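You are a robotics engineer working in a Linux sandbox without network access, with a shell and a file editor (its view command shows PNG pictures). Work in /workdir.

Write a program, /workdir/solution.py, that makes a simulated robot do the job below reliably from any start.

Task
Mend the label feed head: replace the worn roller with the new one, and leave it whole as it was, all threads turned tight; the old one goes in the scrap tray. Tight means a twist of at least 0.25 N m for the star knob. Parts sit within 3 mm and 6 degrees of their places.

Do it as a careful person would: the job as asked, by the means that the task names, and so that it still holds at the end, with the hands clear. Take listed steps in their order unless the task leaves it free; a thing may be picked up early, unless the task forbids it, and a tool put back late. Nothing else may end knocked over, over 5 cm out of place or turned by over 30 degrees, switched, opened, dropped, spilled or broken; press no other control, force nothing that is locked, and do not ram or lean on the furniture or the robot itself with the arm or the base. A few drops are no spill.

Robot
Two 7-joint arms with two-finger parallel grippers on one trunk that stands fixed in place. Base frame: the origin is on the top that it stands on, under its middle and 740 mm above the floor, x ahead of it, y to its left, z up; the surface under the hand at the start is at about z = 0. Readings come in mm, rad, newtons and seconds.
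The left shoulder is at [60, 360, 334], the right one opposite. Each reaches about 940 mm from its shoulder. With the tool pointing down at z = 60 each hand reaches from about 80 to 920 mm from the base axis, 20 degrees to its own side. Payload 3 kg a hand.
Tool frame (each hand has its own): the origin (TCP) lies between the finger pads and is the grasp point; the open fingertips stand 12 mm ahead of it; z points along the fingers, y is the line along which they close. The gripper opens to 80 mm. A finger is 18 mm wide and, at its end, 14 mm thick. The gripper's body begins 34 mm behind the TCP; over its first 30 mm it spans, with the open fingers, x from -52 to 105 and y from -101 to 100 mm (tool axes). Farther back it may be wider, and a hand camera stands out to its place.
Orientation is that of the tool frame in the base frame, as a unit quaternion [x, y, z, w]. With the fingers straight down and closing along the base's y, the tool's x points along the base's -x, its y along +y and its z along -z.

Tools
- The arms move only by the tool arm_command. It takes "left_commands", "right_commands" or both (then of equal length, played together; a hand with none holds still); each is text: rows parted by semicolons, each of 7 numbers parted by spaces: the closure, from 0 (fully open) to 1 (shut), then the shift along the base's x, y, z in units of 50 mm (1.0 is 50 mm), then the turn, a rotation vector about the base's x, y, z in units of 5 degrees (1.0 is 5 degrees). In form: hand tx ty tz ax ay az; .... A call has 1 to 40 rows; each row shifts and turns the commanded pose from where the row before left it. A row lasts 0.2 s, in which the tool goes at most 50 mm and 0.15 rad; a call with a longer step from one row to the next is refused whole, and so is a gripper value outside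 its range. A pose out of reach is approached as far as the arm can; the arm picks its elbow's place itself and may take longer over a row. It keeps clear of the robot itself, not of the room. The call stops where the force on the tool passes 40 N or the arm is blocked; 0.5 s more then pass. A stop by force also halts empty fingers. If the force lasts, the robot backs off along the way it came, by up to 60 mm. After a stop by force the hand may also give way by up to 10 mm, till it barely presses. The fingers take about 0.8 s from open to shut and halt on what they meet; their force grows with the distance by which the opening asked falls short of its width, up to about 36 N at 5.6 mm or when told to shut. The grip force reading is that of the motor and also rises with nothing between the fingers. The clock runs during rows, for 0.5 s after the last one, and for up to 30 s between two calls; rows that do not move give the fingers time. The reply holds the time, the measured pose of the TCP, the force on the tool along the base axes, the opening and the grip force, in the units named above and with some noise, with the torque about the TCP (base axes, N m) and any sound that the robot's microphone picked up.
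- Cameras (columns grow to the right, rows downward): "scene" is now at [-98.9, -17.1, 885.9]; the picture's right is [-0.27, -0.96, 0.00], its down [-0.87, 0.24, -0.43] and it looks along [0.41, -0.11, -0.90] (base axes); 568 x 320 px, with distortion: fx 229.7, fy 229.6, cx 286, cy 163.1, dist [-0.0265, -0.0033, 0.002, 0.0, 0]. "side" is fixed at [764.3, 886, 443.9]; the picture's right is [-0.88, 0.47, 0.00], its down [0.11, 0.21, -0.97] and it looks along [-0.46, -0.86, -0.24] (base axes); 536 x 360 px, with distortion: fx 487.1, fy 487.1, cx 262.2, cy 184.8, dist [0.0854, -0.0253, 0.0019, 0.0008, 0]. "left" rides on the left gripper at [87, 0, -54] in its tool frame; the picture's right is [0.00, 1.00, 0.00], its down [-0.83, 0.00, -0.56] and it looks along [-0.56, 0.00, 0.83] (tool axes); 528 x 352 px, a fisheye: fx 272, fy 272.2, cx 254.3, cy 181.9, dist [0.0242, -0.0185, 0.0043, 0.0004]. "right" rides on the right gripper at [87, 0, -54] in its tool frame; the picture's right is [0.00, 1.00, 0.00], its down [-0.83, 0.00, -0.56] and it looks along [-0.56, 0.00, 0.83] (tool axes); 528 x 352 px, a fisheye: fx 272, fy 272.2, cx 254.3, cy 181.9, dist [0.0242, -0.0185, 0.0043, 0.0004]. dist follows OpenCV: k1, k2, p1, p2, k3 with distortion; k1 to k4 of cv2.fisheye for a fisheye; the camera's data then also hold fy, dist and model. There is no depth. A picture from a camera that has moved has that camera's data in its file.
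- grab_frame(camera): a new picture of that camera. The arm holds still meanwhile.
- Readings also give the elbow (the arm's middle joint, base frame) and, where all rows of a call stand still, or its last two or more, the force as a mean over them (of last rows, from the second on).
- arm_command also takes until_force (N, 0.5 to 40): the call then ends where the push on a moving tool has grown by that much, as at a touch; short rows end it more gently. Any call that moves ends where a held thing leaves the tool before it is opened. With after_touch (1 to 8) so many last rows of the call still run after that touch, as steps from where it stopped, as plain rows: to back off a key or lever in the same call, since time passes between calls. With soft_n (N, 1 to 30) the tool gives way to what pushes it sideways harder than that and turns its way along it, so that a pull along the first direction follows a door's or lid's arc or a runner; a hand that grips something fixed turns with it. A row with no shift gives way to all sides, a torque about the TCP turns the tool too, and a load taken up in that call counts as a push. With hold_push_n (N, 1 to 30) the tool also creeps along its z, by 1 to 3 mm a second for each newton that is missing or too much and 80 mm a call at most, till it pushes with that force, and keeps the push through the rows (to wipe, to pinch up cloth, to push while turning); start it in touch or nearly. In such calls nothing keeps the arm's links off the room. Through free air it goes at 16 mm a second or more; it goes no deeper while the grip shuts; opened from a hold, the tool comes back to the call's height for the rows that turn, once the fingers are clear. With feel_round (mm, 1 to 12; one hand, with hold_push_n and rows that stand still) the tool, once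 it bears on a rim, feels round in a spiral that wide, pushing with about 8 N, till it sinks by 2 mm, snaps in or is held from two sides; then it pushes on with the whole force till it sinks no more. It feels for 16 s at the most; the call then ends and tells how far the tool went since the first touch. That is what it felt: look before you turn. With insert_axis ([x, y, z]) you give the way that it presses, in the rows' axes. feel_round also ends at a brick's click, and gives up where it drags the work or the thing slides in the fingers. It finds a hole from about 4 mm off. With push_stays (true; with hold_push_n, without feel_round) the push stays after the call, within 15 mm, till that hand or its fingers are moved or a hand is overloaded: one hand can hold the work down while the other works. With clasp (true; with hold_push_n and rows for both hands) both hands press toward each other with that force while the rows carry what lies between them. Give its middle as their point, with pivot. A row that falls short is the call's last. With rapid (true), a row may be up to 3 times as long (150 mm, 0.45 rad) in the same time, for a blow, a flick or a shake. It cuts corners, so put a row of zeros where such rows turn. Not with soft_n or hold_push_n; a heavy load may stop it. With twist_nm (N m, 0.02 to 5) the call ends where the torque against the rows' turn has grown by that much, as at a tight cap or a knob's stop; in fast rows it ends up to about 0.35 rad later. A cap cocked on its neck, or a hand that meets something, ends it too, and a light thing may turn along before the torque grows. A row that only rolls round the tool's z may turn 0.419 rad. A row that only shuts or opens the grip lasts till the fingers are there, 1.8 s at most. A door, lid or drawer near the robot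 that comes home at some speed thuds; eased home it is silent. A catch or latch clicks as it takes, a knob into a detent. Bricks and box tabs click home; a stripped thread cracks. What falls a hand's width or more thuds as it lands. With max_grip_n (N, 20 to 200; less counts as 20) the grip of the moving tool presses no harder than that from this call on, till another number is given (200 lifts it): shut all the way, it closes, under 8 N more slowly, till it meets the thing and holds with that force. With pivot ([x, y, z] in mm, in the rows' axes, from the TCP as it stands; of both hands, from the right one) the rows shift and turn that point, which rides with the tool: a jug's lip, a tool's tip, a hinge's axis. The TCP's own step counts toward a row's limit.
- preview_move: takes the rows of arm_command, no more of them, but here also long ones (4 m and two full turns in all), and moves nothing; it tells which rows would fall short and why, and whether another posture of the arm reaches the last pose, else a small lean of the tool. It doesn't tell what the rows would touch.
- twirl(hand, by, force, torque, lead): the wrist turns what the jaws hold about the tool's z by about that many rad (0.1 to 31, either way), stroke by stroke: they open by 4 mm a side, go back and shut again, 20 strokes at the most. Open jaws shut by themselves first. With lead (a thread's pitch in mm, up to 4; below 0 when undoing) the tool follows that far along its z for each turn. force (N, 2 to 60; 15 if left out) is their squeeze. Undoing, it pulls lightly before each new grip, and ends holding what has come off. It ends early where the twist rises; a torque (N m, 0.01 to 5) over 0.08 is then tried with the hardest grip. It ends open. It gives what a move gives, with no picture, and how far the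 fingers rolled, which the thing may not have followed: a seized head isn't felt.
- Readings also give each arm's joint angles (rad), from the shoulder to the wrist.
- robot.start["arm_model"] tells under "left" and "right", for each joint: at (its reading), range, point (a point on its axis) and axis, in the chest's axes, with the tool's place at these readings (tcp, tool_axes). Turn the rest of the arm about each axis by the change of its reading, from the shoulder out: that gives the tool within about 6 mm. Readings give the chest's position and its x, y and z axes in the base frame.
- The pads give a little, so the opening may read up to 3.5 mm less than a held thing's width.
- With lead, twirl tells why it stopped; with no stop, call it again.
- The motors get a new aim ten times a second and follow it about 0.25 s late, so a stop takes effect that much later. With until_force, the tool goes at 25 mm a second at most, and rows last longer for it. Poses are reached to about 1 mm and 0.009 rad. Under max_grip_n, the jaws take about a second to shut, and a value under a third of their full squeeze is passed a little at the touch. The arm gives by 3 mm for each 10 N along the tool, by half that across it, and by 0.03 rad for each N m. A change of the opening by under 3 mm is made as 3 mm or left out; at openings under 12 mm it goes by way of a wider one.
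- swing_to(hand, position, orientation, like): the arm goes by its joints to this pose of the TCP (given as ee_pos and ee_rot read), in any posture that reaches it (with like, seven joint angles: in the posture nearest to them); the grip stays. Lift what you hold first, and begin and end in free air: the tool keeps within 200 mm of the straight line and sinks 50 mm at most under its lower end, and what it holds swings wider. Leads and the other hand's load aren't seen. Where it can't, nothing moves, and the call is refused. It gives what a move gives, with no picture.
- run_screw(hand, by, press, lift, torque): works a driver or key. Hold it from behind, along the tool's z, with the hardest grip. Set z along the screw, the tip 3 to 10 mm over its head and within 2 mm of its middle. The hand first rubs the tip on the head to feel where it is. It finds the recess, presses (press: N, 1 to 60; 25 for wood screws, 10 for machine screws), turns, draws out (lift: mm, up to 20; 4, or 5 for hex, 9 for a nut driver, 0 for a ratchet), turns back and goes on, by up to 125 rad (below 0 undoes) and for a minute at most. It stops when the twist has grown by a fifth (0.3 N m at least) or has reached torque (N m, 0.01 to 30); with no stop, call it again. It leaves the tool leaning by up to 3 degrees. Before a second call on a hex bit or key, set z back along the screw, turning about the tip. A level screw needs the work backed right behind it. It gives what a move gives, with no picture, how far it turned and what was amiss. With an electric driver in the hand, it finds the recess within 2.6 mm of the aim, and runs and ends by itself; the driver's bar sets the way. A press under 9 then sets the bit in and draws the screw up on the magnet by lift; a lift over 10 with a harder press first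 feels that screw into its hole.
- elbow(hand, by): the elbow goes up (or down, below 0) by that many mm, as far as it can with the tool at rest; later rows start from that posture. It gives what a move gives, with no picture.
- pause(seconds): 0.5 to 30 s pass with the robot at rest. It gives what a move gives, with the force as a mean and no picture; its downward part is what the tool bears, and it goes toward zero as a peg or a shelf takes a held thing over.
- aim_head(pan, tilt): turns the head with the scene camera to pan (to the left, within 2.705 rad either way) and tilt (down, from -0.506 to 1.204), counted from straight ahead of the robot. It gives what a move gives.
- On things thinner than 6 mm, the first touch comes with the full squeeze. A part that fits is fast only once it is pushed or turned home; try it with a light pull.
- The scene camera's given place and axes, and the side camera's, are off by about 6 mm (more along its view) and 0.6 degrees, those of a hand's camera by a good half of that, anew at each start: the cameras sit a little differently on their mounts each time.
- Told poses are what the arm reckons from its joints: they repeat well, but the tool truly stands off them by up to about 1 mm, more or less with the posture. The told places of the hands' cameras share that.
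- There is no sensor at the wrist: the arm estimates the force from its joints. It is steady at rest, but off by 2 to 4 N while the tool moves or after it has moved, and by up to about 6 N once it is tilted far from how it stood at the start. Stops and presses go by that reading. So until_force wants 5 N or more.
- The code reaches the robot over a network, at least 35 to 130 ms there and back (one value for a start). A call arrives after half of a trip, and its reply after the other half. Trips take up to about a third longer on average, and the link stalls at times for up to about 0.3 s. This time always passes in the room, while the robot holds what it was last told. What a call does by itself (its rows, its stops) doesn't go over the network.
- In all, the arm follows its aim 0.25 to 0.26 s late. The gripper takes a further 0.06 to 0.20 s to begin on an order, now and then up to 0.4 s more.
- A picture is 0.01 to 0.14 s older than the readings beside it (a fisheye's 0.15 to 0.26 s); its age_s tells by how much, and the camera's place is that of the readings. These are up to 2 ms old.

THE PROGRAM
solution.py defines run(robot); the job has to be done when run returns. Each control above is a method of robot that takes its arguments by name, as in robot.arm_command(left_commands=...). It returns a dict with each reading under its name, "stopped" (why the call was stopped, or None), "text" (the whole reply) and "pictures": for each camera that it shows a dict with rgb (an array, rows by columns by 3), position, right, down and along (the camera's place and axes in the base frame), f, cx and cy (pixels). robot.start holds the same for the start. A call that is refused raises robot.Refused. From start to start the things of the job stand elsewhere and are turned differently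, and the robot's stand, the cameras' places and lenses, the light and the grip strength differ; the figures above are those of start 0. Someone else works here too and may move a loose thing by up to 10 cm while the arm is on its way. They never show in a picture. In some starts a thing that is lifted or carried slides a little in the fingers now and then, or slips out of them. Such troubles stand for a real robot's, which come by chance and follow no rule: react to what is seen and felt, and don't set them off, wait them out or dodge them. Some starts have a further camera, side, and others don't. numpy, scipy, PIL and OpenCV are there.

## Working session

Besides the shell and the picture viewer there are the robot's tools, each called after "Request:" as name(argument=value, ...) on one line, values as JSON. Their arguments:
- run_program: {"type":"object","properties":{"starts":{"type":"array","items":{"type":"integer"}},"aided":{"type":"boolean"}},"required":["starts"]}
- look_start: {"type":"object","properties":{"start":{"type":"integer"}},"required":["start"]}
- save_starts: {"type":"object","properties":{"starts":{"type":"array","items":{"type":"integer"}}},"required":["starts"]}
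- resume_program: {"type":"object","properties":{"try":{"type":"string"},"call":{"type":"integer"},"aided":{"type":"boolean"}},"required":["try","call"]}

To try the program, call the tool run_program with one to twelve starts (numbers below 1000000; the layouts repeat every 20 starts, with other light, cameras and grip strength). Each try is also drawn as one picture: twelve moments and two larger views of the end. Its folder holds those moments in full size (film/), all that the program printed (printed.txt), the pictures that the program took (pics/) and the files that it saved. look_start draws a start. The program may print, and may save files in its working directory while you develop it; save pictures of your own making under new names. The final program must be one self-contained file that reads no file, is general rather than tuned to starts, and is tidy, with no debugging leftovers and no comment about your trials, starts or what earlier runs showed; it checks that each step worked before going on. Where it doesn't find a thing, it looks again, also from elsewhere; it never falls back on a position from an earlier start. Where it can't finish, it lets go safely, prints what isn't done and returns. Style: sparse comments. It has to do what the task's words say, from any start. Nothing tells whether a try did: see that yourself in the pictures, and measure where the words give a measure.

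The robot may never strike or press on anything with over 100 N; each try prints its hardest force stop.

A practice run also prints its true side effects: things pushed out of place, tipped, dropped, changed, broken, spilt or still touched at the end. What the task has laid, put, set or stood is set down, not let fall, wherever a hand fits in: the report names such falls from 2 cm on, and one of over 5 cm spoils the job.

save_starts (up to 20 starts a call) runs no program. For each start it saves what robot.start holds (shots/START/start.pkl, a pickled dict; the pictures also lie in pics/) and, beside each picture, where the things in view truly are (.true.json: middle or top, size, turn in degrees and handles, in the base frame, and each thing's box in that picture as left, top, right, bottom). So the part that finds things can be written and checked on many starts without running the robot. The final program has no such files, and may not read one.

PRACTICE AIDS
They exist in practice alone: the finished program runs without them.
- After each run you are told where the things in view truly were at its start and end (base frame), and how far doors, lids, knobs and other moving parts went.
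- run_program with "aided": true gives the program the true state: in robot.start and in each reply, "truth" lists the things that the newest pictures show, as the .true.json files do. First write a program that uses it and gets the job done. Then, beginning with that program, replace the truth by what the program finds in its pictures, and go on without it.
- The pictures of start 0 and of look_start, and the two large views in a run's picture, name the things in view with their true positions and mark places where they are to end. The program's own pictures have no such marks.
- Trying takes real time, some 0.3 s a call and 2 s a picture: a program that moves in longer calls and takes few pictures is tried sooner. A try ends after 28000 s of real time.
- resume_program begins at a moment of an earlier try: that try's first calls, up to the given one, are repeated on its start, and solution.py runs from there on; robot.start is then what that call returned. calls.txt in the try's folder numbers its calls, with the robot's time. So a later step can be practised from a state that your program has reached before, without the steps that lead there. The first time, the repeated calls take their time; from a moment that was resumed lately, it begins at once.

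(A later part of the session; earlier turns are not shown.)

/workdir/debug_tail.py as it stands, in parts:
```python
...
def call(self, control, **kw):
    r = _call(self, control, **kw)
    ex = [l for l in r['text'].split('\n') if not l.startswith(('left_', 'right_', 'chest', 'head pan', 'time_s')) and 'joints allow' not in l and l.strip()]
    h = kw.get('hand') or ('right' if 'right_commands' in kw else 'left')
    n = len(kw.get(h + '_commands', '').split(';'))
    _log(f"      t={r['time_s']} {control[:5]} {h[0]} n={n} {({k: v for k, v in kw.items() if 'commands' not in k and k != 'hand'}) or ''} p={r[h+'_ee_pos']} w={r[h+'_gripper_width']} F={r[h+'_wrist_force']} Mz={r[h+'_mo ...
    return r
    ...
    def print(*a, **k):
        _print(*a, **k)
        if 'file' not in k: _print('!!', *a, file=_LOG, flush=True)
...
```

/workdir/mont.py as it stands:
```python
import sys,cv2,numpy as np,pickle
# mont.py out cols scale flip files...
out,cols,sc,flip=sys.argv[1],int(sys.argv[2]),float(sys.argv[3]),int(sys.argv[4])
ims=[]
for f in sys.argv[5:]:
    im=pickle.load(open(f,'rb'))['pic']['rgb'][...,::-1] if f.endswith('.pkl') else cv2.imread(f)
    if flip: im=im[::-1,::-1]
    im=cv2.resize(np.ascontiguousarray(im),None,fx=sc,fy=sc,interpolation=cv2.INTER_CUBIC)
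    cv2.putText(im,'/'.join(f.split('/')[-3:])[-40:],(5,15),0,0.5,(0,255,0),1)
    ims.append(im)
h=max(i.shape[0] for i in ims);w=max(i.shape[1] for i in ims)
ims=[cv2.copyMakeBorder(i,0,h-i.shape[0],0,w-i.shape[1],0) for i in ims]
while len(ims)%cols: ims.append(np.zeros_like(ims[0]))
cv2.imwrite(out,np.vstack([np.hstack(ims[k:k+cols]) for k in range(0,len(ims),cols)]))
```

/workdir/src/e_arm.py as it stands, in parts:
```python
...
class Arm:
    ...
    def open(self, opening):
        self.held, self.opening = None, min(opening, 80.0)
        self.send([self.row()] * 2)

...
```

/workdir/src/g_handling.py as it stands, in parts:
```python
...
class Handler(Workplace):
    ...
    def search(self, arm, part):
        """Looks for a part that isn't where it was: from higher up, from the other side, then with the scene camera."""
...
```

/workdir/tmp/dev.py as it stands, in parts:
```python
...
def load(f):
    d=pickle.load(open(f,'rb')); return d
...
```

```bash
cd /workdir && sed -i "s/and 'joints allow' not in l/and 'joints allow' not in l and 'stops so far' not in l/; s/e\[:150\] for e in ex/e.replace('the force on the tool ','').replace('(left hand)','').replace('(right hand)','').split(';')[0][:90] for e in ex/" debug_tail.py && cat > tmp/scan.py <<'E'
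import sys,re,glob,numpy as np
for f in sorted(sum([glob.glob(f'/workdir/runs/{a}*/log.txt') for a in sys.argv[1:]],[])):
    print('==',f.split('/')[-2]); pf=0
    for l in open(f):
        l=l.rstrip()
        m=re.search(r'measure_hold  (v\d+) (\w+) hold \[(.*?)\] y(\S+) l(\S+)',l)
        if m:
            v=np.array(m[3].split(),float)
            if m[2]=='False' or np.abs(v).max()>2 or float(m[5])>2: print(l[:230])
        m=re.search(r'sight \w+ (.*?) (v\d+) (None|\[(.*?)\]).*?\(was \[(.*?)\]',l)
        if m:
            if m[3]=='None' or np.linalg.norm(np.array(m[4].split(),float)-np.array(m[5].split(),float))>(12 if 'tray' in l or 'new' in l else 3): 
                pf+=0; print(l[:200]) if 'start22' not in f or 'v03' in l else 0
        if l.startswith('!!') and 'mended' not in l: print(l[:150])
        if 'preview fails' in l: pf+=1
    print('   previews failed',pf)
E
python tmp/scan.py 013 | awk '!s[$0]++'
```

```text
== 013_start22
!! Trying again: the new roller slipped out of the fingers.
    sight left new roller v032 None (was [ 121.1 -126.3  150.8] y27.6 l0.4) | true [297.0, 27.0, 20.0] y-113.0 l90 err [-176.  -153.4  158.8] q [0.03]
    sight left new roller v033 None (was [ 121.1 -126.3  150.8] y27.6 l0.4) | true [297.0, 27.0, 20.0] y-113.0 l90 err [-176.  -153.4  158.8] q [0.05, 0.14]
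    sight left new roller v034 None (was [ 121.1 -126.3  150.8] y27.6 l0.4) | true [297.0, 27.0, 20.0] y-113.0 l90 err [-176.  -153.4  158.8] q [0.05, 0.11]
    sight left new roller v036 None (was [295.   27.3   0. ] y0.0 l0.0) | true [297.0, 27.0, 20.0] y-113.0 l90 err [-2.   0.3  8. ] q [0.09, 0.1]
    sight left new roller v037 None (was [295.   27.3   0. ] y0.0 l0.0) | true [297.0, 27.0, 20.0] y-113.0 l90 err [-2.   0.3  8. ] q [0.23, 0.23]
    sight left new roller v038 None (was [295.   27.3   0. ] y0.0 l0.0) | true [297.0, 27.0, 20.0] y-113.0 l90 err [-2.   0.3  8. ] q [0.24, 0.24]
!! Trying again: the new roller could not be picked up.
!! Stopped, as it went wrong too often. Not done: put on the new roller; put on the collar; put on the bridge; tighten the first star knob; tighten th
!! robot time 1036.3 real 1364 pictures 131
   previews failed 3
== 013_start23
    measure_hold  v015 True hold [ 0.2  0.1 -2.6] y0.1 l0.3 at [500.4 200.   28.2] y-120.2 l0.4 | true [500.0, 200.0, 32.0] y-120.0 l1 err [ 0.4 -0.   0.2] q [0.98]
    sight left scrap tray v021 [ 300.5 -421.7   -0. ] y89.9 l0.0 (was [ 315.9 -406.1    0. ] y115.6 l0.0) | true [300.0, -420.0, 19.0] y-90.0 l0 err [ 0.5 -1.7 -0. ] q [0.74, 0.04, 0.72]
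!! Trying again: the left arm finds no clear way.
    measure_hold  v036 True hold [-0.2  0.1 -2.4] y10.0 l1.4 at [ 255.2 -166.4  116.1] y-100.1 l0.6 | true [255.0, -166.0, 122.0] y-88.0 l0 err [ 0.2 -0.5  0.1] q [0.97]
    sight left second star knob v044 [447.1  39.5   0. ] y29.6 l0.0 (was [420.1 -19.9   0. ] y-150.0 l0.0) | true [446.0, 39.0, 12.0] y-150.0 l0 err [ 1.1  0.5 -0.7] q [0.0, 0.0, 0.0, 0.22, 0.91, 0.9]
!! robot time 764.7 real 1020 pictures 49
   previews failed 0
== 013_start25
    sight left new roller v029 [218.3 -27.9   0. ] y0.0 l0.0 (was [174.9  29.8   0. ] y0.0 l0.0) | true [225.0, -37.0, 28.0] y-88.0 l0 err [-6.7  9.1  0. ] q [0.0, 1.0]
!! robot time 774.5 real 1092 pictures 48
   previews failed 8
== 013_start27
    sight right bridge v029 None (was [ 380.3 -459.9    0.1] y-120.1 l0.0) | true [414.0, -516.0, 4.0] y-120.0 l0 err [-33.7  56.1   0.1] q (0.0, 0.38, 12)
    sight right bridge v030 [ 413.6 -515.7   -0. ] y-119.9 l0.0 (was [ 380.3 -459.9    0.1] y-120.1 l0.0) | true [414.0, -516.0, 4.0] y-120.0 l0 err [-0.4  0.3 -0. ] q (0.0, 0.97, 18)
!! robot time 730.4 real 996 pictures 45
== 013_start29
    measure_hold  v028 True hold [ 1.6  0.2 -3.3] y-116.0 l31.1 at [240.3 301.   23.9] y-80.0 l1.1 | true [240.0, 301.0, 30.0] y-81.0 l0 err [ 0.2 -0.  -0.1] q (0.59, 0.61, 28)
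    measure_hold  v029 True hold [ 3.4  0.2 -3.1] y-117.8 l22.7 at [240.1 300.8  23.2] y-79.9 l7.3 | true [240.0, 301.0, 31.0] y-81.0 l0 err [ 0.7  0.3 -1.8] q (0.53, 0.58, 28)
    measure_hold  v030 True hold [ 2.2  0.2 -3.3] y-116.6 l28.8 at [379.7 100.5  31.3] y-119.6 l6.3 | true [378.0, 100.0, 38.0] y-120.0 l7 err [ 1.   0.5 -0.8] q [0.86]
!! robot time 811.0 real 1308 pictures 49
   previews failed 64
== 013_start30
    measure_hold  v024 True hold [-2.   0.1 -2.5] y-53.9 l30.0 at [111.  203.2  24.7] y0.1 l0.2 | true [111.0, 202.0, 52.0] y79.0 l0 err [0.  1.1 0.7] q [0.71]
    measure_hold  v025 True hold [-2.1  0.1 -2.5] y-53.8 l29.7 at [111.1 203.3  24.6] y0.1 l0.3 | true [111.0, 202.0, 52.0] y79.0 l0 err [0.1 1.1 0.6] q [0.7]
    measure_hold  v026 True hold [-2.   0.1 -2.5] y-53.9 l29.9 at [400.2 -40.1  30.5] y40.5 l0.4 | true [400.0, -41.0, 58.0] y119.0 l0 err [0.1 1.  0.5] q [0.68]
!! Trying again: the second star knob slipped out of the fingers.
    sight right second star knob v042 [560.3 -99.7   0. ] y-30.1 l0.0 (was [559.5 -99.8  24.7] y150.2 l0.0) | true [560.0, -101.0, 12.0] y150.0 l0 err [ 0.3  1.3 -0.7] q [0.04, 0.14, 0.11, 0.18, 0.85,
!! robot time 797.9 real 1251 pictures 46
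   previews failed 48
== 013_start31
    sight right scrap tray v027 [ 300.3 -469.8   -0.1] y89.8 l0.0 (was [ 323.5 -469.3    0. ] y90.3 l0.0) | true [300.0, -470.0, 19.0] y-90.0 l0 err [ 0.3  0.2 -0.1] q [0.36, 0.06, 0.12, 0.76, 0.05, 0
    sight left new roller v030 [87.7 -9.1 -0. ] y0.0 l0.0 (was [103.  -75.1   0. ] y0.0 l0.0) | true [87.0, -9.0, 28.0] y98.0 l0 err [ 0.7 -0.1 -0. ] q [0.05, 1.0]
    measure_hold  v032 True hold [-0.8  0.  -0.8] y159.4 l14.7 at [ 87.7 -10.2  25.7] y-0.0 l0.2 | true [88.0, -10.0, 53.0] y98.0 l0 err [-0.2 -0.2  0.7] q [0.9]
    measure_hold  v033 True hold [-0.8  0.1 -0.8] y159.3 l14.8 at [ 87.7 -10.1  25.7] y-0.0 l0.1 | true [88.0, -10.0, 53.0] y98.0 l0 err [-0.2 -0.2  0.7] q [0.91]
    measure_hold  v034 True hold [-0.5  0.1 -1.1] y159.3 l15.1 at [ 119.9 -159.8   29.2] y140.1 l0.2 | true [119.0, -159.0, 57.0] y-122.0 l0 err [ 1.  -0.7  0.2] q [1.0]
!! robot time 519.2 real 1077 pictures 45
   previews failed 114
== 013_start32
!! robot time 710.8 real 955 pictures 40
   previews failed 6
== 013_start33
    sight right second star knob v012 [ 367.5 -304.     0. ] y36.9 l0.0 (was [ 380.8 -338.9  233. ] y150.2 l0.3) | true [368.0, -303.0, 12.0] y158.0 l0 err [-0.5 -1.  -0.7] q [0.11, 0.11, 0.11, 0.97, 
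    measure_hold  v037 True hold [-0.6  0.1 -1.8] y60.1 l2.4 at [254.6 177.4 130. ] y150.2 l1.8 | true [255.0, 176.0, 141.0] y150.0 l2 err [-0.4  1.1  0.3] q [0.72]
!! robot time 736.3 real 1002 pictures 44
== 013_start34
    sight right second star knob v036 None (was [ 459.9 -180.3   -0. ] y150.3 l0.0) | true [508.0, -139.0, 12.0] y150.0 l0 err [-48.1 -41.3  -0.7] q [0.0, 0.0, 0.0, 0.19, 0.17, 0.14]
    sight right second star knob v037 [ 508.2 -139.    -0. ] y30.3 l0.0 (was [ 459.9 -180.3   -0. ] y150.3 l0.0) | true [508.0, -139.0, 12.0] y150.0 l0 err [ 0.2 -0.  -0.7] q [0.0, 0.0, 0.0, 0.97, 0.9
!! robot time 719.9 real 990 pictures 44
== 013_start38
!! Trying again: the right arm finds no clear way.
!! robot time 656.5 real 1603 pictures 22
   previews failed 288
== 013_start39
!! robot time 733.9 real 962 pictures 41
```

```bash
cd /workdir && for s in 38 31 23 29 30; do echo == $s; grep 'preview fails' runs/013_start$s/log.txt | sed 's/array//g; s/  */ /g' | awk '!s[$0]++' | awk 'NR%9==1' | head -7 | cut -c15-400; done
```

```text
== 38
 [([ 296.5, -154.8, 165. ]), ([173.4, 41.3, 165. ]), ([ 50.3, 237.4, 84. ]), ([ 50.3, 237.4, 51.5])] right hand would fall short: row 5, 6 (row 5: the arm would meet the robot's body; short by 26.0 mm and 0.017 rad; no clear posture reaches the last pose from here; it does with the tool turned by [0.
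 [([ 296.5, -154.8, 165. ]), ([224.2, 73.2, 165. ]), ([ 50.3, 237.4, 84. ]), ([ 50.3, 237.4, 51.5])] right hand would fall short: row 5, 6 (row 5: the arm would meet the robot's body; short by 34.0 mm and 0.017 rad; no clear posture reaches the last pose from here; it does with the tool turned by [0.
 [([ 296.5, -154.8, 260. ]), ([292. , 115.7, 260. ]), ([ 50.3, 237.4, 84. ]), ([ 50.3, 237.4, 51.5])] right hand would fall short: row 7, 8 (row 7: the arm would meet the other arm; short by 36.0 mm and 0.017 rad; no clear posture reaches the last pose from here; it does with the tool turned by [0.419
 [([ 296.5, -154.8, 165. ]), ([292. , 115.7, 165. ]), ([ 50.3, 237.4, 165. ]), ([ 50.3, 237.4, 84. ]), ([ 50.3, 237.4, 53. ])] right hand would fall short: row 6, 7 (row 6: the arm would meet the robot's body; short by 4.0 mm and 0.0 rad; no clear posture reaches the last pose from here; it does with the tool turned by [0.209
 [([ 296.5, -154.8, 98.4]), ([173.4, 41.3, 165. ]), ([ 50.3, 237.4, 165. ]), ([ 50.3, 237.4, 84. ]), ([ 50.3, 237.4, 53. ])] right hand would fall short: row 6, 7 (row 6: the arm would meet the robot's body; short by 6.0 mm and 0.0 rad; no clear posture reaches the last pose from here; it does with the tool turned by [0.209
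 [([ 296.6, -154.8, 200. ]), ([173.5, 41.3, 200. ]), ([ 50.3, 237.4, 84. ]), ([ 50.3, 237.4, 51.5])] right hand would fall short: row 5, 6 (row 5: the arm would meet the robot's body; short by 26.0 mm and 0.017 rad; no clear posture reaches the last pose from here; it does with the tool turned by [0.
 [([ 296.6, -154.8, 200. ]), ([224.3, 73.2, 200. ]), ([ 50.3, 237.4, 84. ]), ([ 50.3, 237.4, 51.5])] right hand would fall short: row 5, 6 (row 5: the arm would meet the robot's body; short by 30.0 mm and 0.017 rad; no clear posture reaches the last pose from here; it does with the tool turned by [0.
== 31
 [([329.2, 639.8, 400. ]), ([349.6, 240.1, 400. ]), ([103. , -75.1, 400. ]), ([103. , -75.1, 84. ]), ([103. , -75.1, 50. ])] left hand would fall short: row 9 (row 9: the arm would meet the other arm; short by 4.0 mm and 0.017 rad; another posture of the arm reaches the last pose)
 [([ 119.8, -159.3, 200. ]), ([ 187.5, -188.2, 200. ]), ([ 255.2, -217. , 200. ]), ([ 255.2, -217. , 168.9]), ([ 255.2, -217. , 78.9])] left hand would fall short: row 1, 2, 3, 4, 5, 6 (row 1: the arm would meet the other arm; short by 57.0 mm and 0.0 rad; another posture of the arm reaches the last pose)
 [([ 119.8, -159.3, 200. ]), ([ 187.5, -188.1, 200. ]), ([ 255.3, -217. , 168.9]), ([ 255.3, -217. , 78.9])] left hand would fall short: row 1, 2, 3, 4, 5 (row 1: the arm would meet the other arm; short by 57.0 mm and 0.0 rad; another posture of the arm reaches the last pose)
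 [([ 119.8, -159.3, 85.2]), ([ 187.5, -188.1, 200. ]), ([ 255.2, -216.9, 200. ]), ([ 255.2, -216.9, 168.9]), ([ 255.2, -216.9, 78.9])] left hand would fall short: row 3, 4 (row 3: the arm would meet the other arm; short by 48.0 mm and 0.367 rad; another posture of the arm reaches the last pose)
 [([ 119.8, -159.3, 85.2]), ([ 187.5, -188.2, 200. ]), ([ 255.2, -217. , 200. ]), ([ 255.2, -217. , 168.9]), ([ 255.2, -217. , 78.9])] left hand would fall short: row 3, 4 (row 3: the arm would meet the other arm; short by 48.0 mm and 0.367 rad; another posture of the arm reaches the last pose)
 [([ 119.8, -159.3, 85.2]), ([ 187.5, -188.1, 200. ]), ([ 255.3, -217. , 200. ]), ([ 255.3, -217. , 168.9]), ([ 255.3, -217. , 78.9])] left hand would fall short: row 3, 4 (row 3: the arm would meet the other arm; short by 48.0 mm and 0.349 rad; another posture of the arm reaches the last pose)
 [([ 119.8, -159.3, 165. ]), ([280.2, -41.2, 165. ]), ([ 400.4, -200.1, 165. ]), ([ 400.4, -200.1, 79.9]), ([ 400.4, -200.1, 49.9])] left hand would fall short: row 1 (row 1: the arm would meet the other arm; short by 23.0 mm and 0.0 rad; another posture of the arm reaches the last pose)
== 23
== 29
 [([255.2, 82.8, 165. ]), ([247.3, 191.8, 165. ]), ([239.5, 300.7, 165. ]), ([239.5, 300.7, 40. ]), ([239.5, 300.7, 13.5])] right hand would fall short: row 3, 4, 5 (row 3: the arm would meet the other arm; short by 85.0 mm and 0.07 rad; another posture of the arm reaches the last pose)
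 [([255.2, 82.8, 130.8]), ([307.2, 196.1, 130.8]), ([239.5, 300.7, 130.8]), ([239.5, 300.7, 40. ]), ([239.5, 300.7, 13.5])] right hand would fall short: row 4, 5, 6, 7 (row 4: the arm would meet the other arm; short by 10.0 mm and 0.07 rad; another posture of the arm reaches the last pose)
 [([255.2, 82.8, 130.8]), ([387. , 201.8, 130.8]), ([239.5, 300.7, 130.8]), ([239.5, 300.7, 40. ]), ([239.5, 300.7, 13.5])] right hand would fall short: row 5, 6, 7 (row 5: the arm would meet the other arm; short by 67.0 mm and 0.0 rad; another posture of the arm reaches the last pose)
 [([255.2, 82.8, 165. ]), ([307.2, 196.1, 165. ]), ([239.5, 300.7, 40. ]), ([239.5, 300.7, 15. ])] right hand would fall short: row 3, 4, 5 (row 3: the arm would meet the other arm; short by 43.0 mm and 0.035 rad; another posture of the arm reaches the last pose)
 [([255.2, 82.8, 140.8]), ([307.2, 196.1, 165. ]), ([239.5, 300.7, 165. ]), ([239.5, 300.7, 40. ]), ([239.5, 300.7, 15. ])] right hand would fall short: row 3, 4, 5 (row 3: the arm would meet the other arm; short by 94.0 mm and 0.157 rad; another posture of the arm reaches the last pose)
 [([255.2, 82.8, 140.8]), ([307.2, 196.1, 165. ]), ([239.5, 300.7, 165. ]), ([239.5, 300.7, 40. ]), ([239.5, 300.7, 15. ])] right hand would fall short: row 3, 4, 5 (row 3: the arm would meet the other arm; short by 61.0 mm and 0.297 rad; another posture of the arm reaches the last pose)
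 [([255.2, 82.8, 165. ]), ([307.2, 196.1, 165. ]), ([239.5, 300.7, 165. ]), ([239.5, 300.7, 40. ]), ([239.5, 300.7, 16.5])] right hand would fall short: row 4, 5 (row 4: the arm would meet the other arm; short by 104.0 mm and 0.0 rad; another posture of the arm reaches the last pose)
== 30
 [([ 294.3, -148.9, 165. ]), ([201.8, 26.2, 165. ]), ([109.4, 201.2, 84. ]), ([109.4, 201.2, 50. ])] right hand would fall short: row 5, 6 (row 5: the arm would meet the other arm; short by 31.0 mm and 0.052 rad; no clear posture reaches the last pose from here; it does with the tool turned by [0.175
 [([ 294.3, -148.9, 200. ]), ([201.8, 26.2, 200. ]), ([109.4, 201.2, 84. ]), ([109.4, 201.2, 50. ])] right hand would fall short: row 5, 6 (row 5: the arm would meet the other arm; short by 33.0 mm and 0.035 rad; no clear posture reaches the last pose from here; it does with the tool turned by [0.14,
 [([ 294.3, -148.9, 97.8]), ([201.8, 26.2, 165. ]), ([109.4, 201.2, 165. ]), ([109.4, 201.2, 84. ]), ([109.4, 201.2, 50. ])] right hand would fall short: row 5, 6, 7 (row 5: the arm would meet the other arm; short by 31.0 mm and 0.035 rad; no clear posture reaches the last pose from here; it does with the tool turned by [0.
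 [([ 294.3, -148.9, 165. ]), ([201.8, 26.2, 165. ]), ([109.4, 201.2, 84. ]), ([109.4, 201.2, 51.5])] right hand would fall short: row 5, 6 (row 5: the arm would meet the robot's body; short by 4.0 mm and 0.017 rad; no clear posture reaches the last pose from here; it does with the tool turned by [0.0
 [([ 294.3, -148.9, 200. ]), ([325.6, 91.5, 200. ]), ([109.4, 201.2, 84. ]), ([109.4, 201.2, 51.5])] right hand would fall short: row 5, 6 (row 5: the arm would meet the robot's body; short by 21.0 mm and 0.035 rad; no clear posture reaches the last pose from here; it does with the tool turned by [0.
 [([ 294.3, -148.9, 200. ]), ([148.8, -1.9, 200. ]), ([109.4, 201.2, 84. ]), ([109.4, 201.2, 51.5])] right hand would fall short: row 5, 6 (row 5: the arm would meet the robot's body; short by 18.0 mm and 0.087 rad; no clear posture reaches the last pose from here; it does with the tool turned by [0.
```

```bash
cd /workdir && python mont.py tmp/a.png 2 1.5 0 shots/18/pics/000_side.png shots/2/pics/000_side.png runs/013_start38/v001.pkl runs/013_start22/v001.pkl; grep -m3 'preview fails' runs/013_start38/log.txt | tail -1 | cut -c150-700; python - <<'E'
import pickle
for s in (0,2,7,18):
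    d=pickle.load(open(f'/workdir/shots/{s}/start.pkl','rb')); print(s,d['pictures']['side']['position'],d['chest position'],d['arm_model']['left']['point'][0])
E
```

```text
and would fall short: row 5, 6 (row 5: the arm would meet the robot's body; short by 26.0 mm and 0.017 rad; no clear posture reaches the last pose from here; it does with the tool turned by [0.
0 [764.3 886.  443.9] [-0.1, -0.1, 334.2] [60.0, 360.0, 0.0]
2 [ 26.1 -63.7 965.1] [0.1, -0.1, 333.9] [60.0, 360.0, 0.0]
7 [ 87.6 778.8 482.7] [-0.0, -0.1, 334.1] [60.0, 360.0, 0.0]
18 [  597.6 -1061.2   384.8] [0.0, -0.1, 334.0] [60.0, 360.0, 0.0]
```

View /workdir/tmp/a.png

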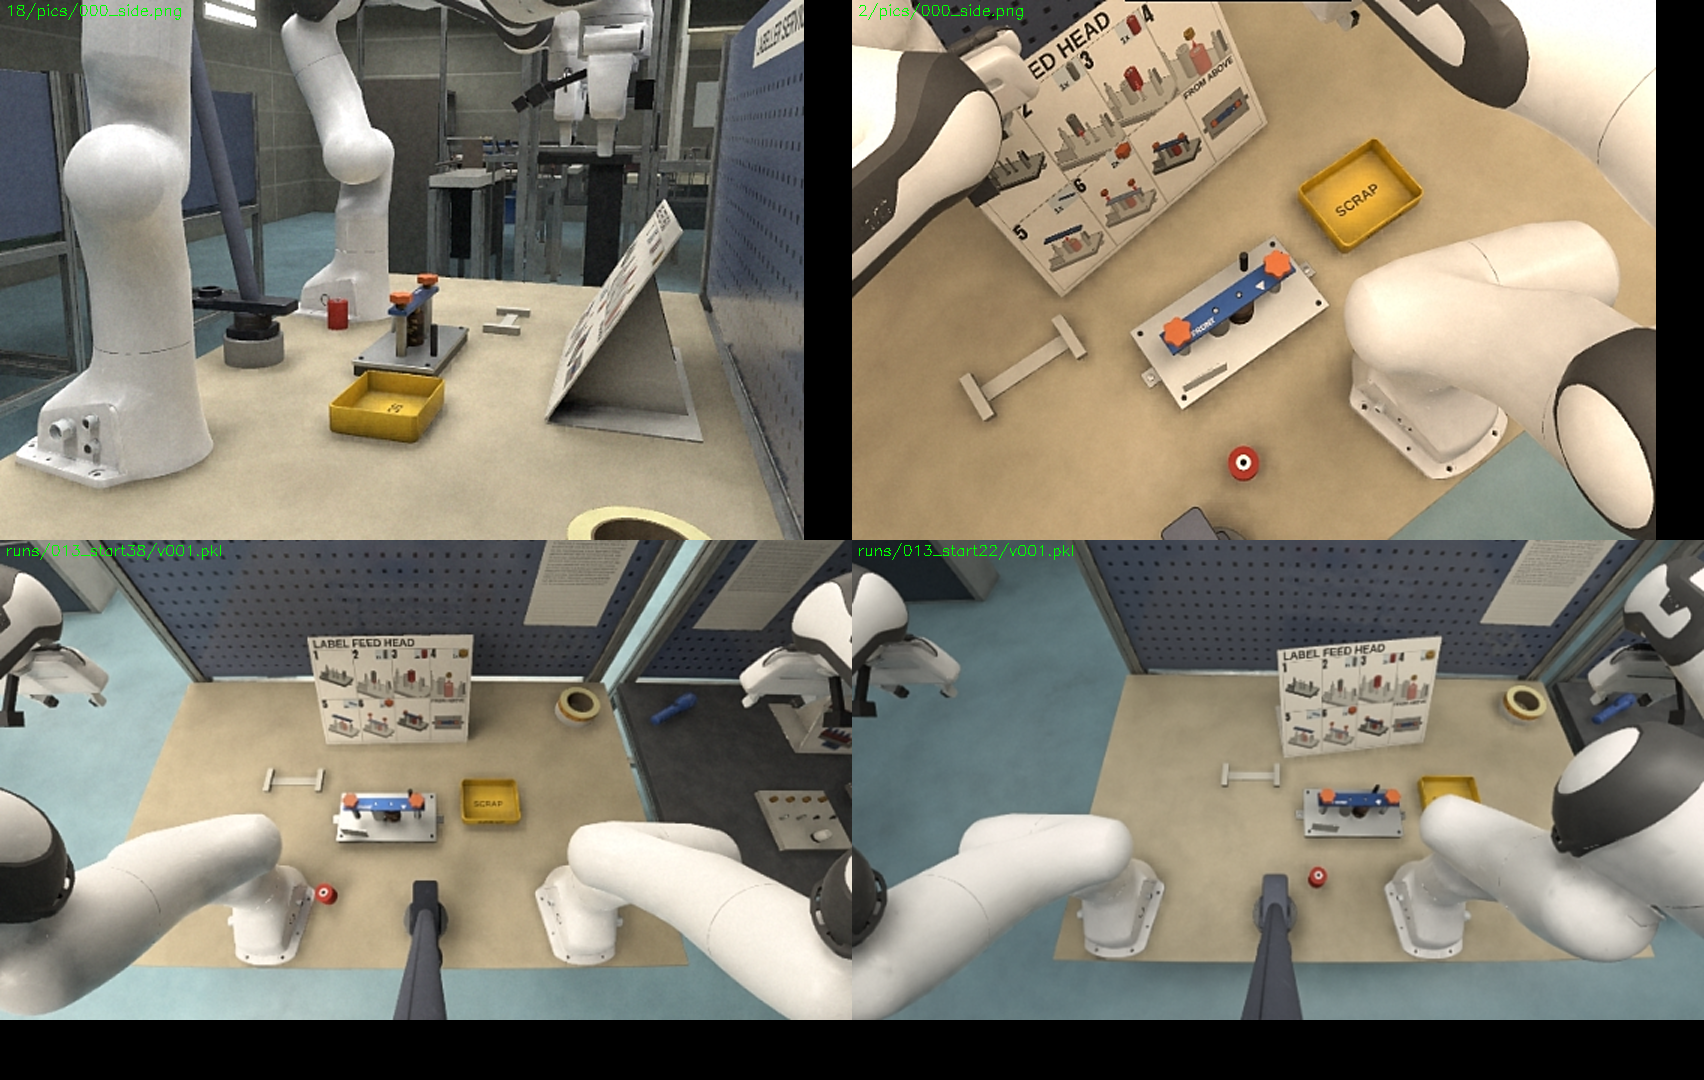

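```bash
cd /workdir && wc -l src/*.py && cat src/a_geometry.py src/b_vision.py src/c_parts.py
```

```text
  112 src/a_geometry.py
  139 src/b_vision.py
   70 src/c_parts.py
   79 src/d_finding.py
  198 src/e_arm.py
  117 src/f_room.py
  134 src/g_handling.py
  273 src/h_job.py
 1122 total
"""Replaces the worn roller of the label feed head and puts the head together again."""
from itertools import islice

import cv2
import numpy as np
from scipy.spatial import cKDTree
from scipy.spatial.transform import Rotation

UP = np.array([0.0, 0.0, 1.0])


def frame(at=(0, 0, 0), yaw=0.0, rot=None):
    T = np.eye(4)
    T[:3, :3] = Rotation.from_euler('z', yaw, degrees=True).as_matrix() if rot is None else rot
    T[:3, 3] = at
    return T


def turn(degrees):
    return Rotation.from_rotvec(degrees, degrees=True).as_matrix()


def nudge(v):
    return frame(v[:3], rot=turn(v[3:6]))


def apply(T, P):
    return np.asarray(P, float) @ T[:3, :3].T + T[:3, 3]


def inverse(T):
    return frame(-T[:3, :3].T @ T[:3, 3], rot=T[:3, :3].T)


def heading(v):
    return np.degrees(np.arctan2(v[1], v[0]))


def lean(T):
    return np.degrees(np.arccos(np.clip(T[2, 2], -1, 1)))


def wrap(angle, period=360.0):
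    return (angle + period / 2) % period - period / 2


def unit(v):
    return v / (np.linalg.norm(v, axis=-1, keepdims=True) + 1e-9)


def ring(radius, x=0.0, y=0.0, n=48):
    a = np.arange(n) * 2 * np.pi / n
    r = radius(a) if callable(radius) else radius
    return np.stack([x + r * np.cos(a), y + r * np.sin(a)], 1)


def polygon(corners, step=3.0):
    corners = np.array(corners, float)
    sides = zip(corners, np.roll(corners, -1, 0))
    return np.vstack([np.linspace(a, b, max(2, int(np.linalg.norm(b - a) / step)), endpoint=False) for a, b in sides])


def rectangle(x0, x1, y0, y1, step=3.0):
    return polygon([(x0, y0), (x1, y0), (x1, y1), (x0, y1)], step)


def at_height(xy, z):
    return np.column_stack([xy, np.full(len(xy), float(z))])


class Prism:
    """An outline drawn out from z0 to z1; with z0 == z1, a mark on an upward face."""

    def __init__(self, outline, z0, z1, colour=None, at=None):
        self.outline, self.z0, self.z1, self.colour = outline, z0, z1, colour
        self.at = np.eye(4) if at is None else at
        ahead, behind = np.roll(outline, -1, 0) - outline, outline - np.roll(outline, 1, 0)
        self.tangent = unit(unit(ahead) + unit(behind))
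        self.normal = self.tangent[:, ::-1] * (1, -1)
        self.smooth = np.sum(unit(ahead) * unit(behind), 1) > 0.8

    def placed(self, T):
        return Prism(self.outline, self.z0, self.z1, self.colour, T @ self.at)

    def levels(self, step=12.0):
        heights = np.linspace(self.z0, self.z1, 2 + int((self.z1 - self.z0) / step))
        return apply(self.at, np.array([at_height(self.outline, z) for z in heights]))

    def contour(self, eye):
        """Points of the silhouette seen from eye, with tangents and outward directions."""
        eye = apply(inverse(self.at), eye)
        normal, tangent = at_height(self.normal, 0), at_height(self.tangent, 0)
        facing = np.sum(self.normal * (eye[:2] - self.outline), 1)
        if self.z0 == self.z1:
            keep = self.smooth & (eye[2] > self.z1)
            parts = [(at_height(self.outline, self.z1)[keep], tangent[keep], normal[keep])]
        else:
            parts = []
            for z, way, seen in ((self.z1, 1, eye[2] > self.z1), (self.z0, -1, eye[2] < self.z0)):
                keep = self.smooth & ((facing > 0) != seen)
                parts.append((at_height(self.outline, z)[keep], tangent[keep], normal[keep] + way * UP))
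            heights = np.arange(self.z0 + 2, self.z1 - 1, 2.5)
            following = np.roll(facing, -1)
            for i in np.flatnonzero((facing * following < 0) & self.smooth & np.roll(self.smooth, -1)):
                share = facing[i] / (facing[i] - following[i])
                xy = self.outline[i] * (1 - share) + self.outline[(i + 1) % len(facing)] * share
                ones = np.ones((len(heights), 1))
                parts.append((np.column_stack([ones * xy, heights]), ones * UP, ones * normal[i]))
        P, T, N = (np.vstack(column) for column in zip(*parts))
        return apply(self.at, P), T @ self.at[:3, :3].T, N @ self.at[:3, :3].T


# Hue, its tolerance and the least saturation, in the plane of log(red/green) and log(green/blue).
HUES = {'red': (10, 14, 0.45), 'orange': (39, 16, 0.42), 'yellow': (77, 20, 0.5), 'blue': (-130, 35, 0.3)}


def camera_pose(picture):
    axes = np.column_stack([picture['right'], picture['down'], picture['along']])
    return frame(picture['position'], rot=Rotation.from_matrix(axes).as_matrix())


class View:
    """A picture with the pose of its camera."""

    def __init__(self, picture, pose):
        self.pose = pose
        self.rgb = cv2.GaussianBlur(picture['rgb'].astype(np.float32), (0, 0), 0.6)
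        self.focal = np.array([picture['f'], picture.get('fy', picture['f'])])
        self.centre = np.array([picture['cx'], picture['cy']])
        self.dist = np.array(picture.get('dist', np.zeros(5)), float)
        self.fisheye = picture.get('model') == 'fisheye'
        logs = np.log(self.rgb + 6)
        self.chroma = logs[..., :2] - logs[..., 1:]
        self.brightness = np.log(self.rgb.mean(2) + 6)
        self.hidden = np.zeros(self.rgb.shape[:2], np.uint8)
        self.tints = {}

    def project(self, Q):
        """Pixels of points given in the camera's axes."""
        k = self.dist
        if self.fisheye:
            r = np.hypot(Q[..., :1], Q[..., 1:2]) + 1e-9
            t = np.minimum(np.arctan2(r, Q[..., 2:]), 1.6)
            xy = Q[..., :2] / r * t * (1 + t**2 * (k[0] + t**2 * (k[1] + t**2 * (k[2] + t**2 * k[3]))))
        else:
            xy = Q[..., :2] / np.maximum(Q[..., 2:], 1.0)
            r2 = np.minimum(np.sum(xy**2, -1, keepdims=True), 3.0)
            skew = 2 * xy * np.sum(xy * k[[3, 2]], -1, keepdims=True) + r2 * k[[3, 2]]
            xy = xy * (1 + r2 * (k[0] + r2 * (k[1] + r2 * k[4]))) + skew
        return xy * self.focal + self.centre

    def pixels(self, P):
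        return self.project(apply(inverse(self.pose), P))

    def on_level(self, pixel, z):
        """Where the ray of a pixel meets the height z; None if it doesn't."""
        K = np.array([[self.focal[0], 0, self.centre[0]], [0, self.focal[1], self.centre[1]], [0, 0, 1]])
        undistort = cv2.fisheye.undistortPoints if self.fisheye else cv2.undistortPoints
        ray = self.pose[:3, :3] @ np.append(undistort(np.array([[pixel]], float), K, self.dist).ravel(), 1)
        return self.pose[:3, 3] + ray * (z - self.pose[2, 3]) / ray[2] if unit(ray)[2] < -0.15 else None

    def tint(self, colour):
        """How much each pixel has of a colour."""
        if colour not in self.tints:
            if colour in HUES:
                hue, tolerance, least = HUES[colour]
                off = np.abs(wrap(np.degrees(np.arctan2(self.chroma[..., 1], self.chroma[..., 0])) - hue))
                strength = np.linalg.norm(self.chroma, axis=2) / least
                tint = np.clip(2 * strength - 1.5, 0, 1) * np.clip(2.5 - 2 * off / tolerance, 0, 1)
            elif colour == 'warm':
                tint = 4 * self.chroma[..., 0]
            elif colour == 'grey':
                tint = -2 * np.linalg.norm(self.chroma, axis=2)
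            else:
                tint = self.brightness * (2 if colour == 'light' else -2)
            self.tints[colour] = tint.astype(np.float32)
        return self.tints[colour]

    @staticmethod
    def sample(image, where, outside=0):
        where = where.astype(np.float32)
        return cv2.remap(image, where[..., 0], where[..., 1], cv2.INTER_LINEAR, borderValue=outside)

    def cover(self, shapes, T):
        """The pixels that a part at the pose T takes up."""
        mask = np.zeros_like(self.hidden)
        for shape in shapes:
            if shape.z1 > shape.z0:
                rings = np.round(16 * self.pixels(apply(T, shape.levels()))).astype(np.int32)
                for outline in rings:
                    cv2.fillPoly(mask, [outline], 1, shift=4)
                for low, high in zip(rings, rings[1:]):
                    for side in np.stack([low, high, np.roll(high, 1, 0), np.roll(low, 1, 0)], 1):
                        cv2.fillConvexPoly(mask, side, 1, shift=4)
        return mask

    def edges(self, shape, T, reach):
        """Pairs points of a shape's outline (pose T in the camera's axes) with edges in the picture."""
        P, tangent, outward = shape.contour(inverse(T)[:3, 3])
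        at = self.project(apply(T, P))
        across = unit(self.project(apply(T, P + 0.3 * tangent)) - at)[:, ::-1] * (1, -1)
        across *= np.sign(np.sum(across * (self.project(apply(T, P + 0.3 * outward)) - at), 1))[:, None]
        if not len(P):
            return P, at, across, np.zeros(0)
        steps = np.arange(-reach - 3, reach + 3.1, 0.5)
        where = at[:, None] + steps[:, None] * across[:, None]
        seen = self.sample(self.hidden, where[:, 4:-4], 1).max(1) == 0
        rgb, tint = self.sample(self.rgb, where), self.sample(self.tint(shape.colour), where)
        slope = np.linalg.norm(rgb[:, 7:-5] - rgb[:, 5:-7], axis=2)
        match = np.clip(tint[:, 2:-10] - tint[:, 10:-2], 0, 1)
        steps, rows = steps[6:-6], np.arange(len(P))
        peak = (slope[:, 1:-1] >= slope[:, :-2]) & (slope[:, 1:-1] > slope[:, 2:])
        merit = (np.sqrt(slope) * match * np.exp(-0.5 * (steps / reach)**2))[:, 1:-1] * peak
        best = merit.argmax(1) + 1
        before, top, after = (slope[rows, best + i] for i in (-1, 0, 1))
        shift = steps[best] + np.clip(0.25 * (after - before) / np.maximum(2 * top - before - after, 1e-3), -0.5, 0.5)
        weight = np.clip(2 * match[rows, best] - 0.3, 0, 1) * np.clip(top / 6, 0, 1) * (merit.max(1) > 0)
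        return P[seen], (at + shift[:, None] * across)[seen], across[seen], weight[seen]

    def blobs(self, colour, least=6):
        """Middles and areas of the patches of a colour."""
        mask = ((self.tint(colour) > 0.5) & (self.hidden == 0)).astype(np.uint8)
        mask = cv2.morphologyEx(mask, cv2.MORPH_CLOSE, np.ones((3, 3), np.uint8))
        _, labels, stats, middles = cv2.connectedComponentsWithStats(mask)
        return [(middles[i], labels == i) for i in np.argsort(-stats[:, 4]) if i and stats[i, 4] >= least]


def fit(terms, spread, reaches=(10, 6, 3, 2, 2)):
    """Adjusts the numbers v till outlines lie on edges; terms(v) lists (view, shape, pose in the camera's axes).

    Returns v, which is held near zero by spread, and the share of the outline that lies on edges.
    """
    spread = np.array(spread, float)
    v = np.zeros(len(spread))
    for reach in reaches:
        found = [view.edges(shape, T, reach) for view, shape, T in terms(v)]
        trust = np.concatenate([weight for *_, weight in found])

        def errors(v):
            return np.concatenate([np.sum((view.project(apply(T, P)) - at) * across, 1)
                                   for (view, _, T), (P, at, across, _) in zip(terms(v), found)])

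        error = errors(v)
        J = np.column_stack([(errors(v + step) - error) / 0.01 for step in 0.01 * np.eye(len(v))])
        step = np.zeros(len(v))
        for scale in (1.0, 0.6, 0.4, 0.25):
            weight = trust / (1 + ((error + J @ step) / (scale * reach))**2)
            step = -np.linalg.solve(J.T @ (J * weight[:, None]) + np.diag(spread**-2),
                                    J.T @ (weight * error) + v / spread**2)
        v = v + step
    return v, np.sum((np.abs(errors(v)) < 1.0) & (trust > 0.2)) / max(len(trust), 20)
class Part:
    """A loose part: its shapes stand on z = 0; the fingers hold it at the height grip, closing along its y."""

    def __init__(self, name, colour, shapes, grip, width, period):
        self.name, self.colour, self.shapes = name, colour, shapes
        self.grip, self.width, self.period = grip, width, period
        self.points = np.vstack([shape.levels().reshape(-1, 3) for shape in shapes if shape.z1 > shape.z0])
        self.height = self.points[:, 2].max()
        self.middle = np.array([0, 0, self.height / 2])
        self.pose = None
        self.seat, self.pin_top, self.seated = None, None, False

    def terms(self, view, T):
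        return [(view, shape, T) for shape in self.shapes if shape.colour]


def mark(outline, z, colour):
    return Prism(outline, z, z, colour)


def roller(name, colour, hub):
    ends = [mark(ring(9, n=32), 56, hub), mark(ring(4.3, n=24), 56, 'dark')]
    return Part(name, colour, [Prism(ring(20), 0.8, 55.2, colour), Prism(ring(9, n=8), 0, 56), *ends], 50, 39.4, 0)


def knob(name):
    star = ring(lambda a: 16.75 + 1.85 * np.cos(6 * a), n=72)
    return Part(name, 'orange', [Prism(star, 10.6, 22.6, 'warm'), Prism(ring(9, n=16), 0, 10.6)], 19.5, 31.4, 60)


def collar():
    return Part('collar', 'yellow', [Prism(ring(12), 0, 12, 'yellow'), mark(ring(4.3, n=24), 12, 'dark')], 13.5, 21.6, 0)


def bridge():
    holes = [mark(ring(4.5, x, n=20), 8, 'dark') for x in (-POST, DRIVE, SHAFT, POST)]
    arrow = mark(polygon([(39.7, -2.8), (47.1, -14.4), (54.4, -2.8)], 1.5), 8, 'light')
    return Part('bridge', 'blue', [Prism(rectangle(-98, 98, -16, 16), 0, 8, 'blue'), arrow, *holes], 13, 31.6, 180)


def tray():
    return Part('scrap tray', 'yellow', [Prism(rectangle(-75, 75, -60, 60), 0, 38, 'yellow')], 0, 0, 180)


# The feed head, in its own axes: x along the bridge, y toward its back.
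POST, DRIVE, SHAFT = 78.0, -20.5, 16.5
PLATE_TOP, ROLLER_TOP, BRIDGE_SEAT, SHAFT_TOP, KNOB_SEAT, STUD_TOP = 29.0, 85.0, 98.0, 105.0, 106.0, 117.0
PITCH = 1.25
HEAD_SCREWS = [Prism(ring(3.7, x, y, 16), 26.5, 29, 'dark') for x in (-115, 115) for y in (-55, 55)]
HEAD_BODY = [Prism(rectangle(-132, 132, -63, 63, 8), 0, PLATE_TOP), Prism(rectangle(-112, -43, -58, -43, 8), 0, 80),
             Prism(ring(6, 59, 47, 8), 0, 90), Prism(ring(16, DRIVE, n=16), 0, 97),
             *(Prism(ring(4, x, n=8), 0, SHAFT_TOP) for x in (DRIVE, SHAFT)),
             *(Prism(ring(r, x, n=8), 0, top) for x in (-POST, POST) for r, top in ((8, BRIDGE_SEAT), (4, STUD_TOP)))]

# The hand, in the tool's axes.
DOWN = frame(rot=np.diag([-1.0, 1.0, -1.0]))
MOUNT = frame((87, 0, -54), rot=turn((0, -34.22, 0)) @ turn((0, 0, 90)))


def fingers(opening):
    side = np.array([(0, 12), (0, -7), (8, -7), (17, -16), (17, -45), (30, -45), (30, -16), (15, -2), (14, 12)], float)
    return [Prism(polygon(side + (opening / 2, 0), 8), -9, 9, at=frame(rot=np.array([[0, 0, s], [s, 0, 0], [0, 1, 0]])))
            for s in (1, -1)]


def hand_boxes(opening):
    """The room that the hand takes up, as lowest and highest corners."""
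    pad = opening / 2 + 14
    return [((-9, -pad, -7), (9, pad, 12)), ((-10, -pad - 16, -45), (10, pad + 16, -7)),
            ((-36, -102, -110), (36, 102, -34)), ((-52, -25, -110), (105, 25, -34)), ((-46, -46, -280), (46, 46, -110))]
```

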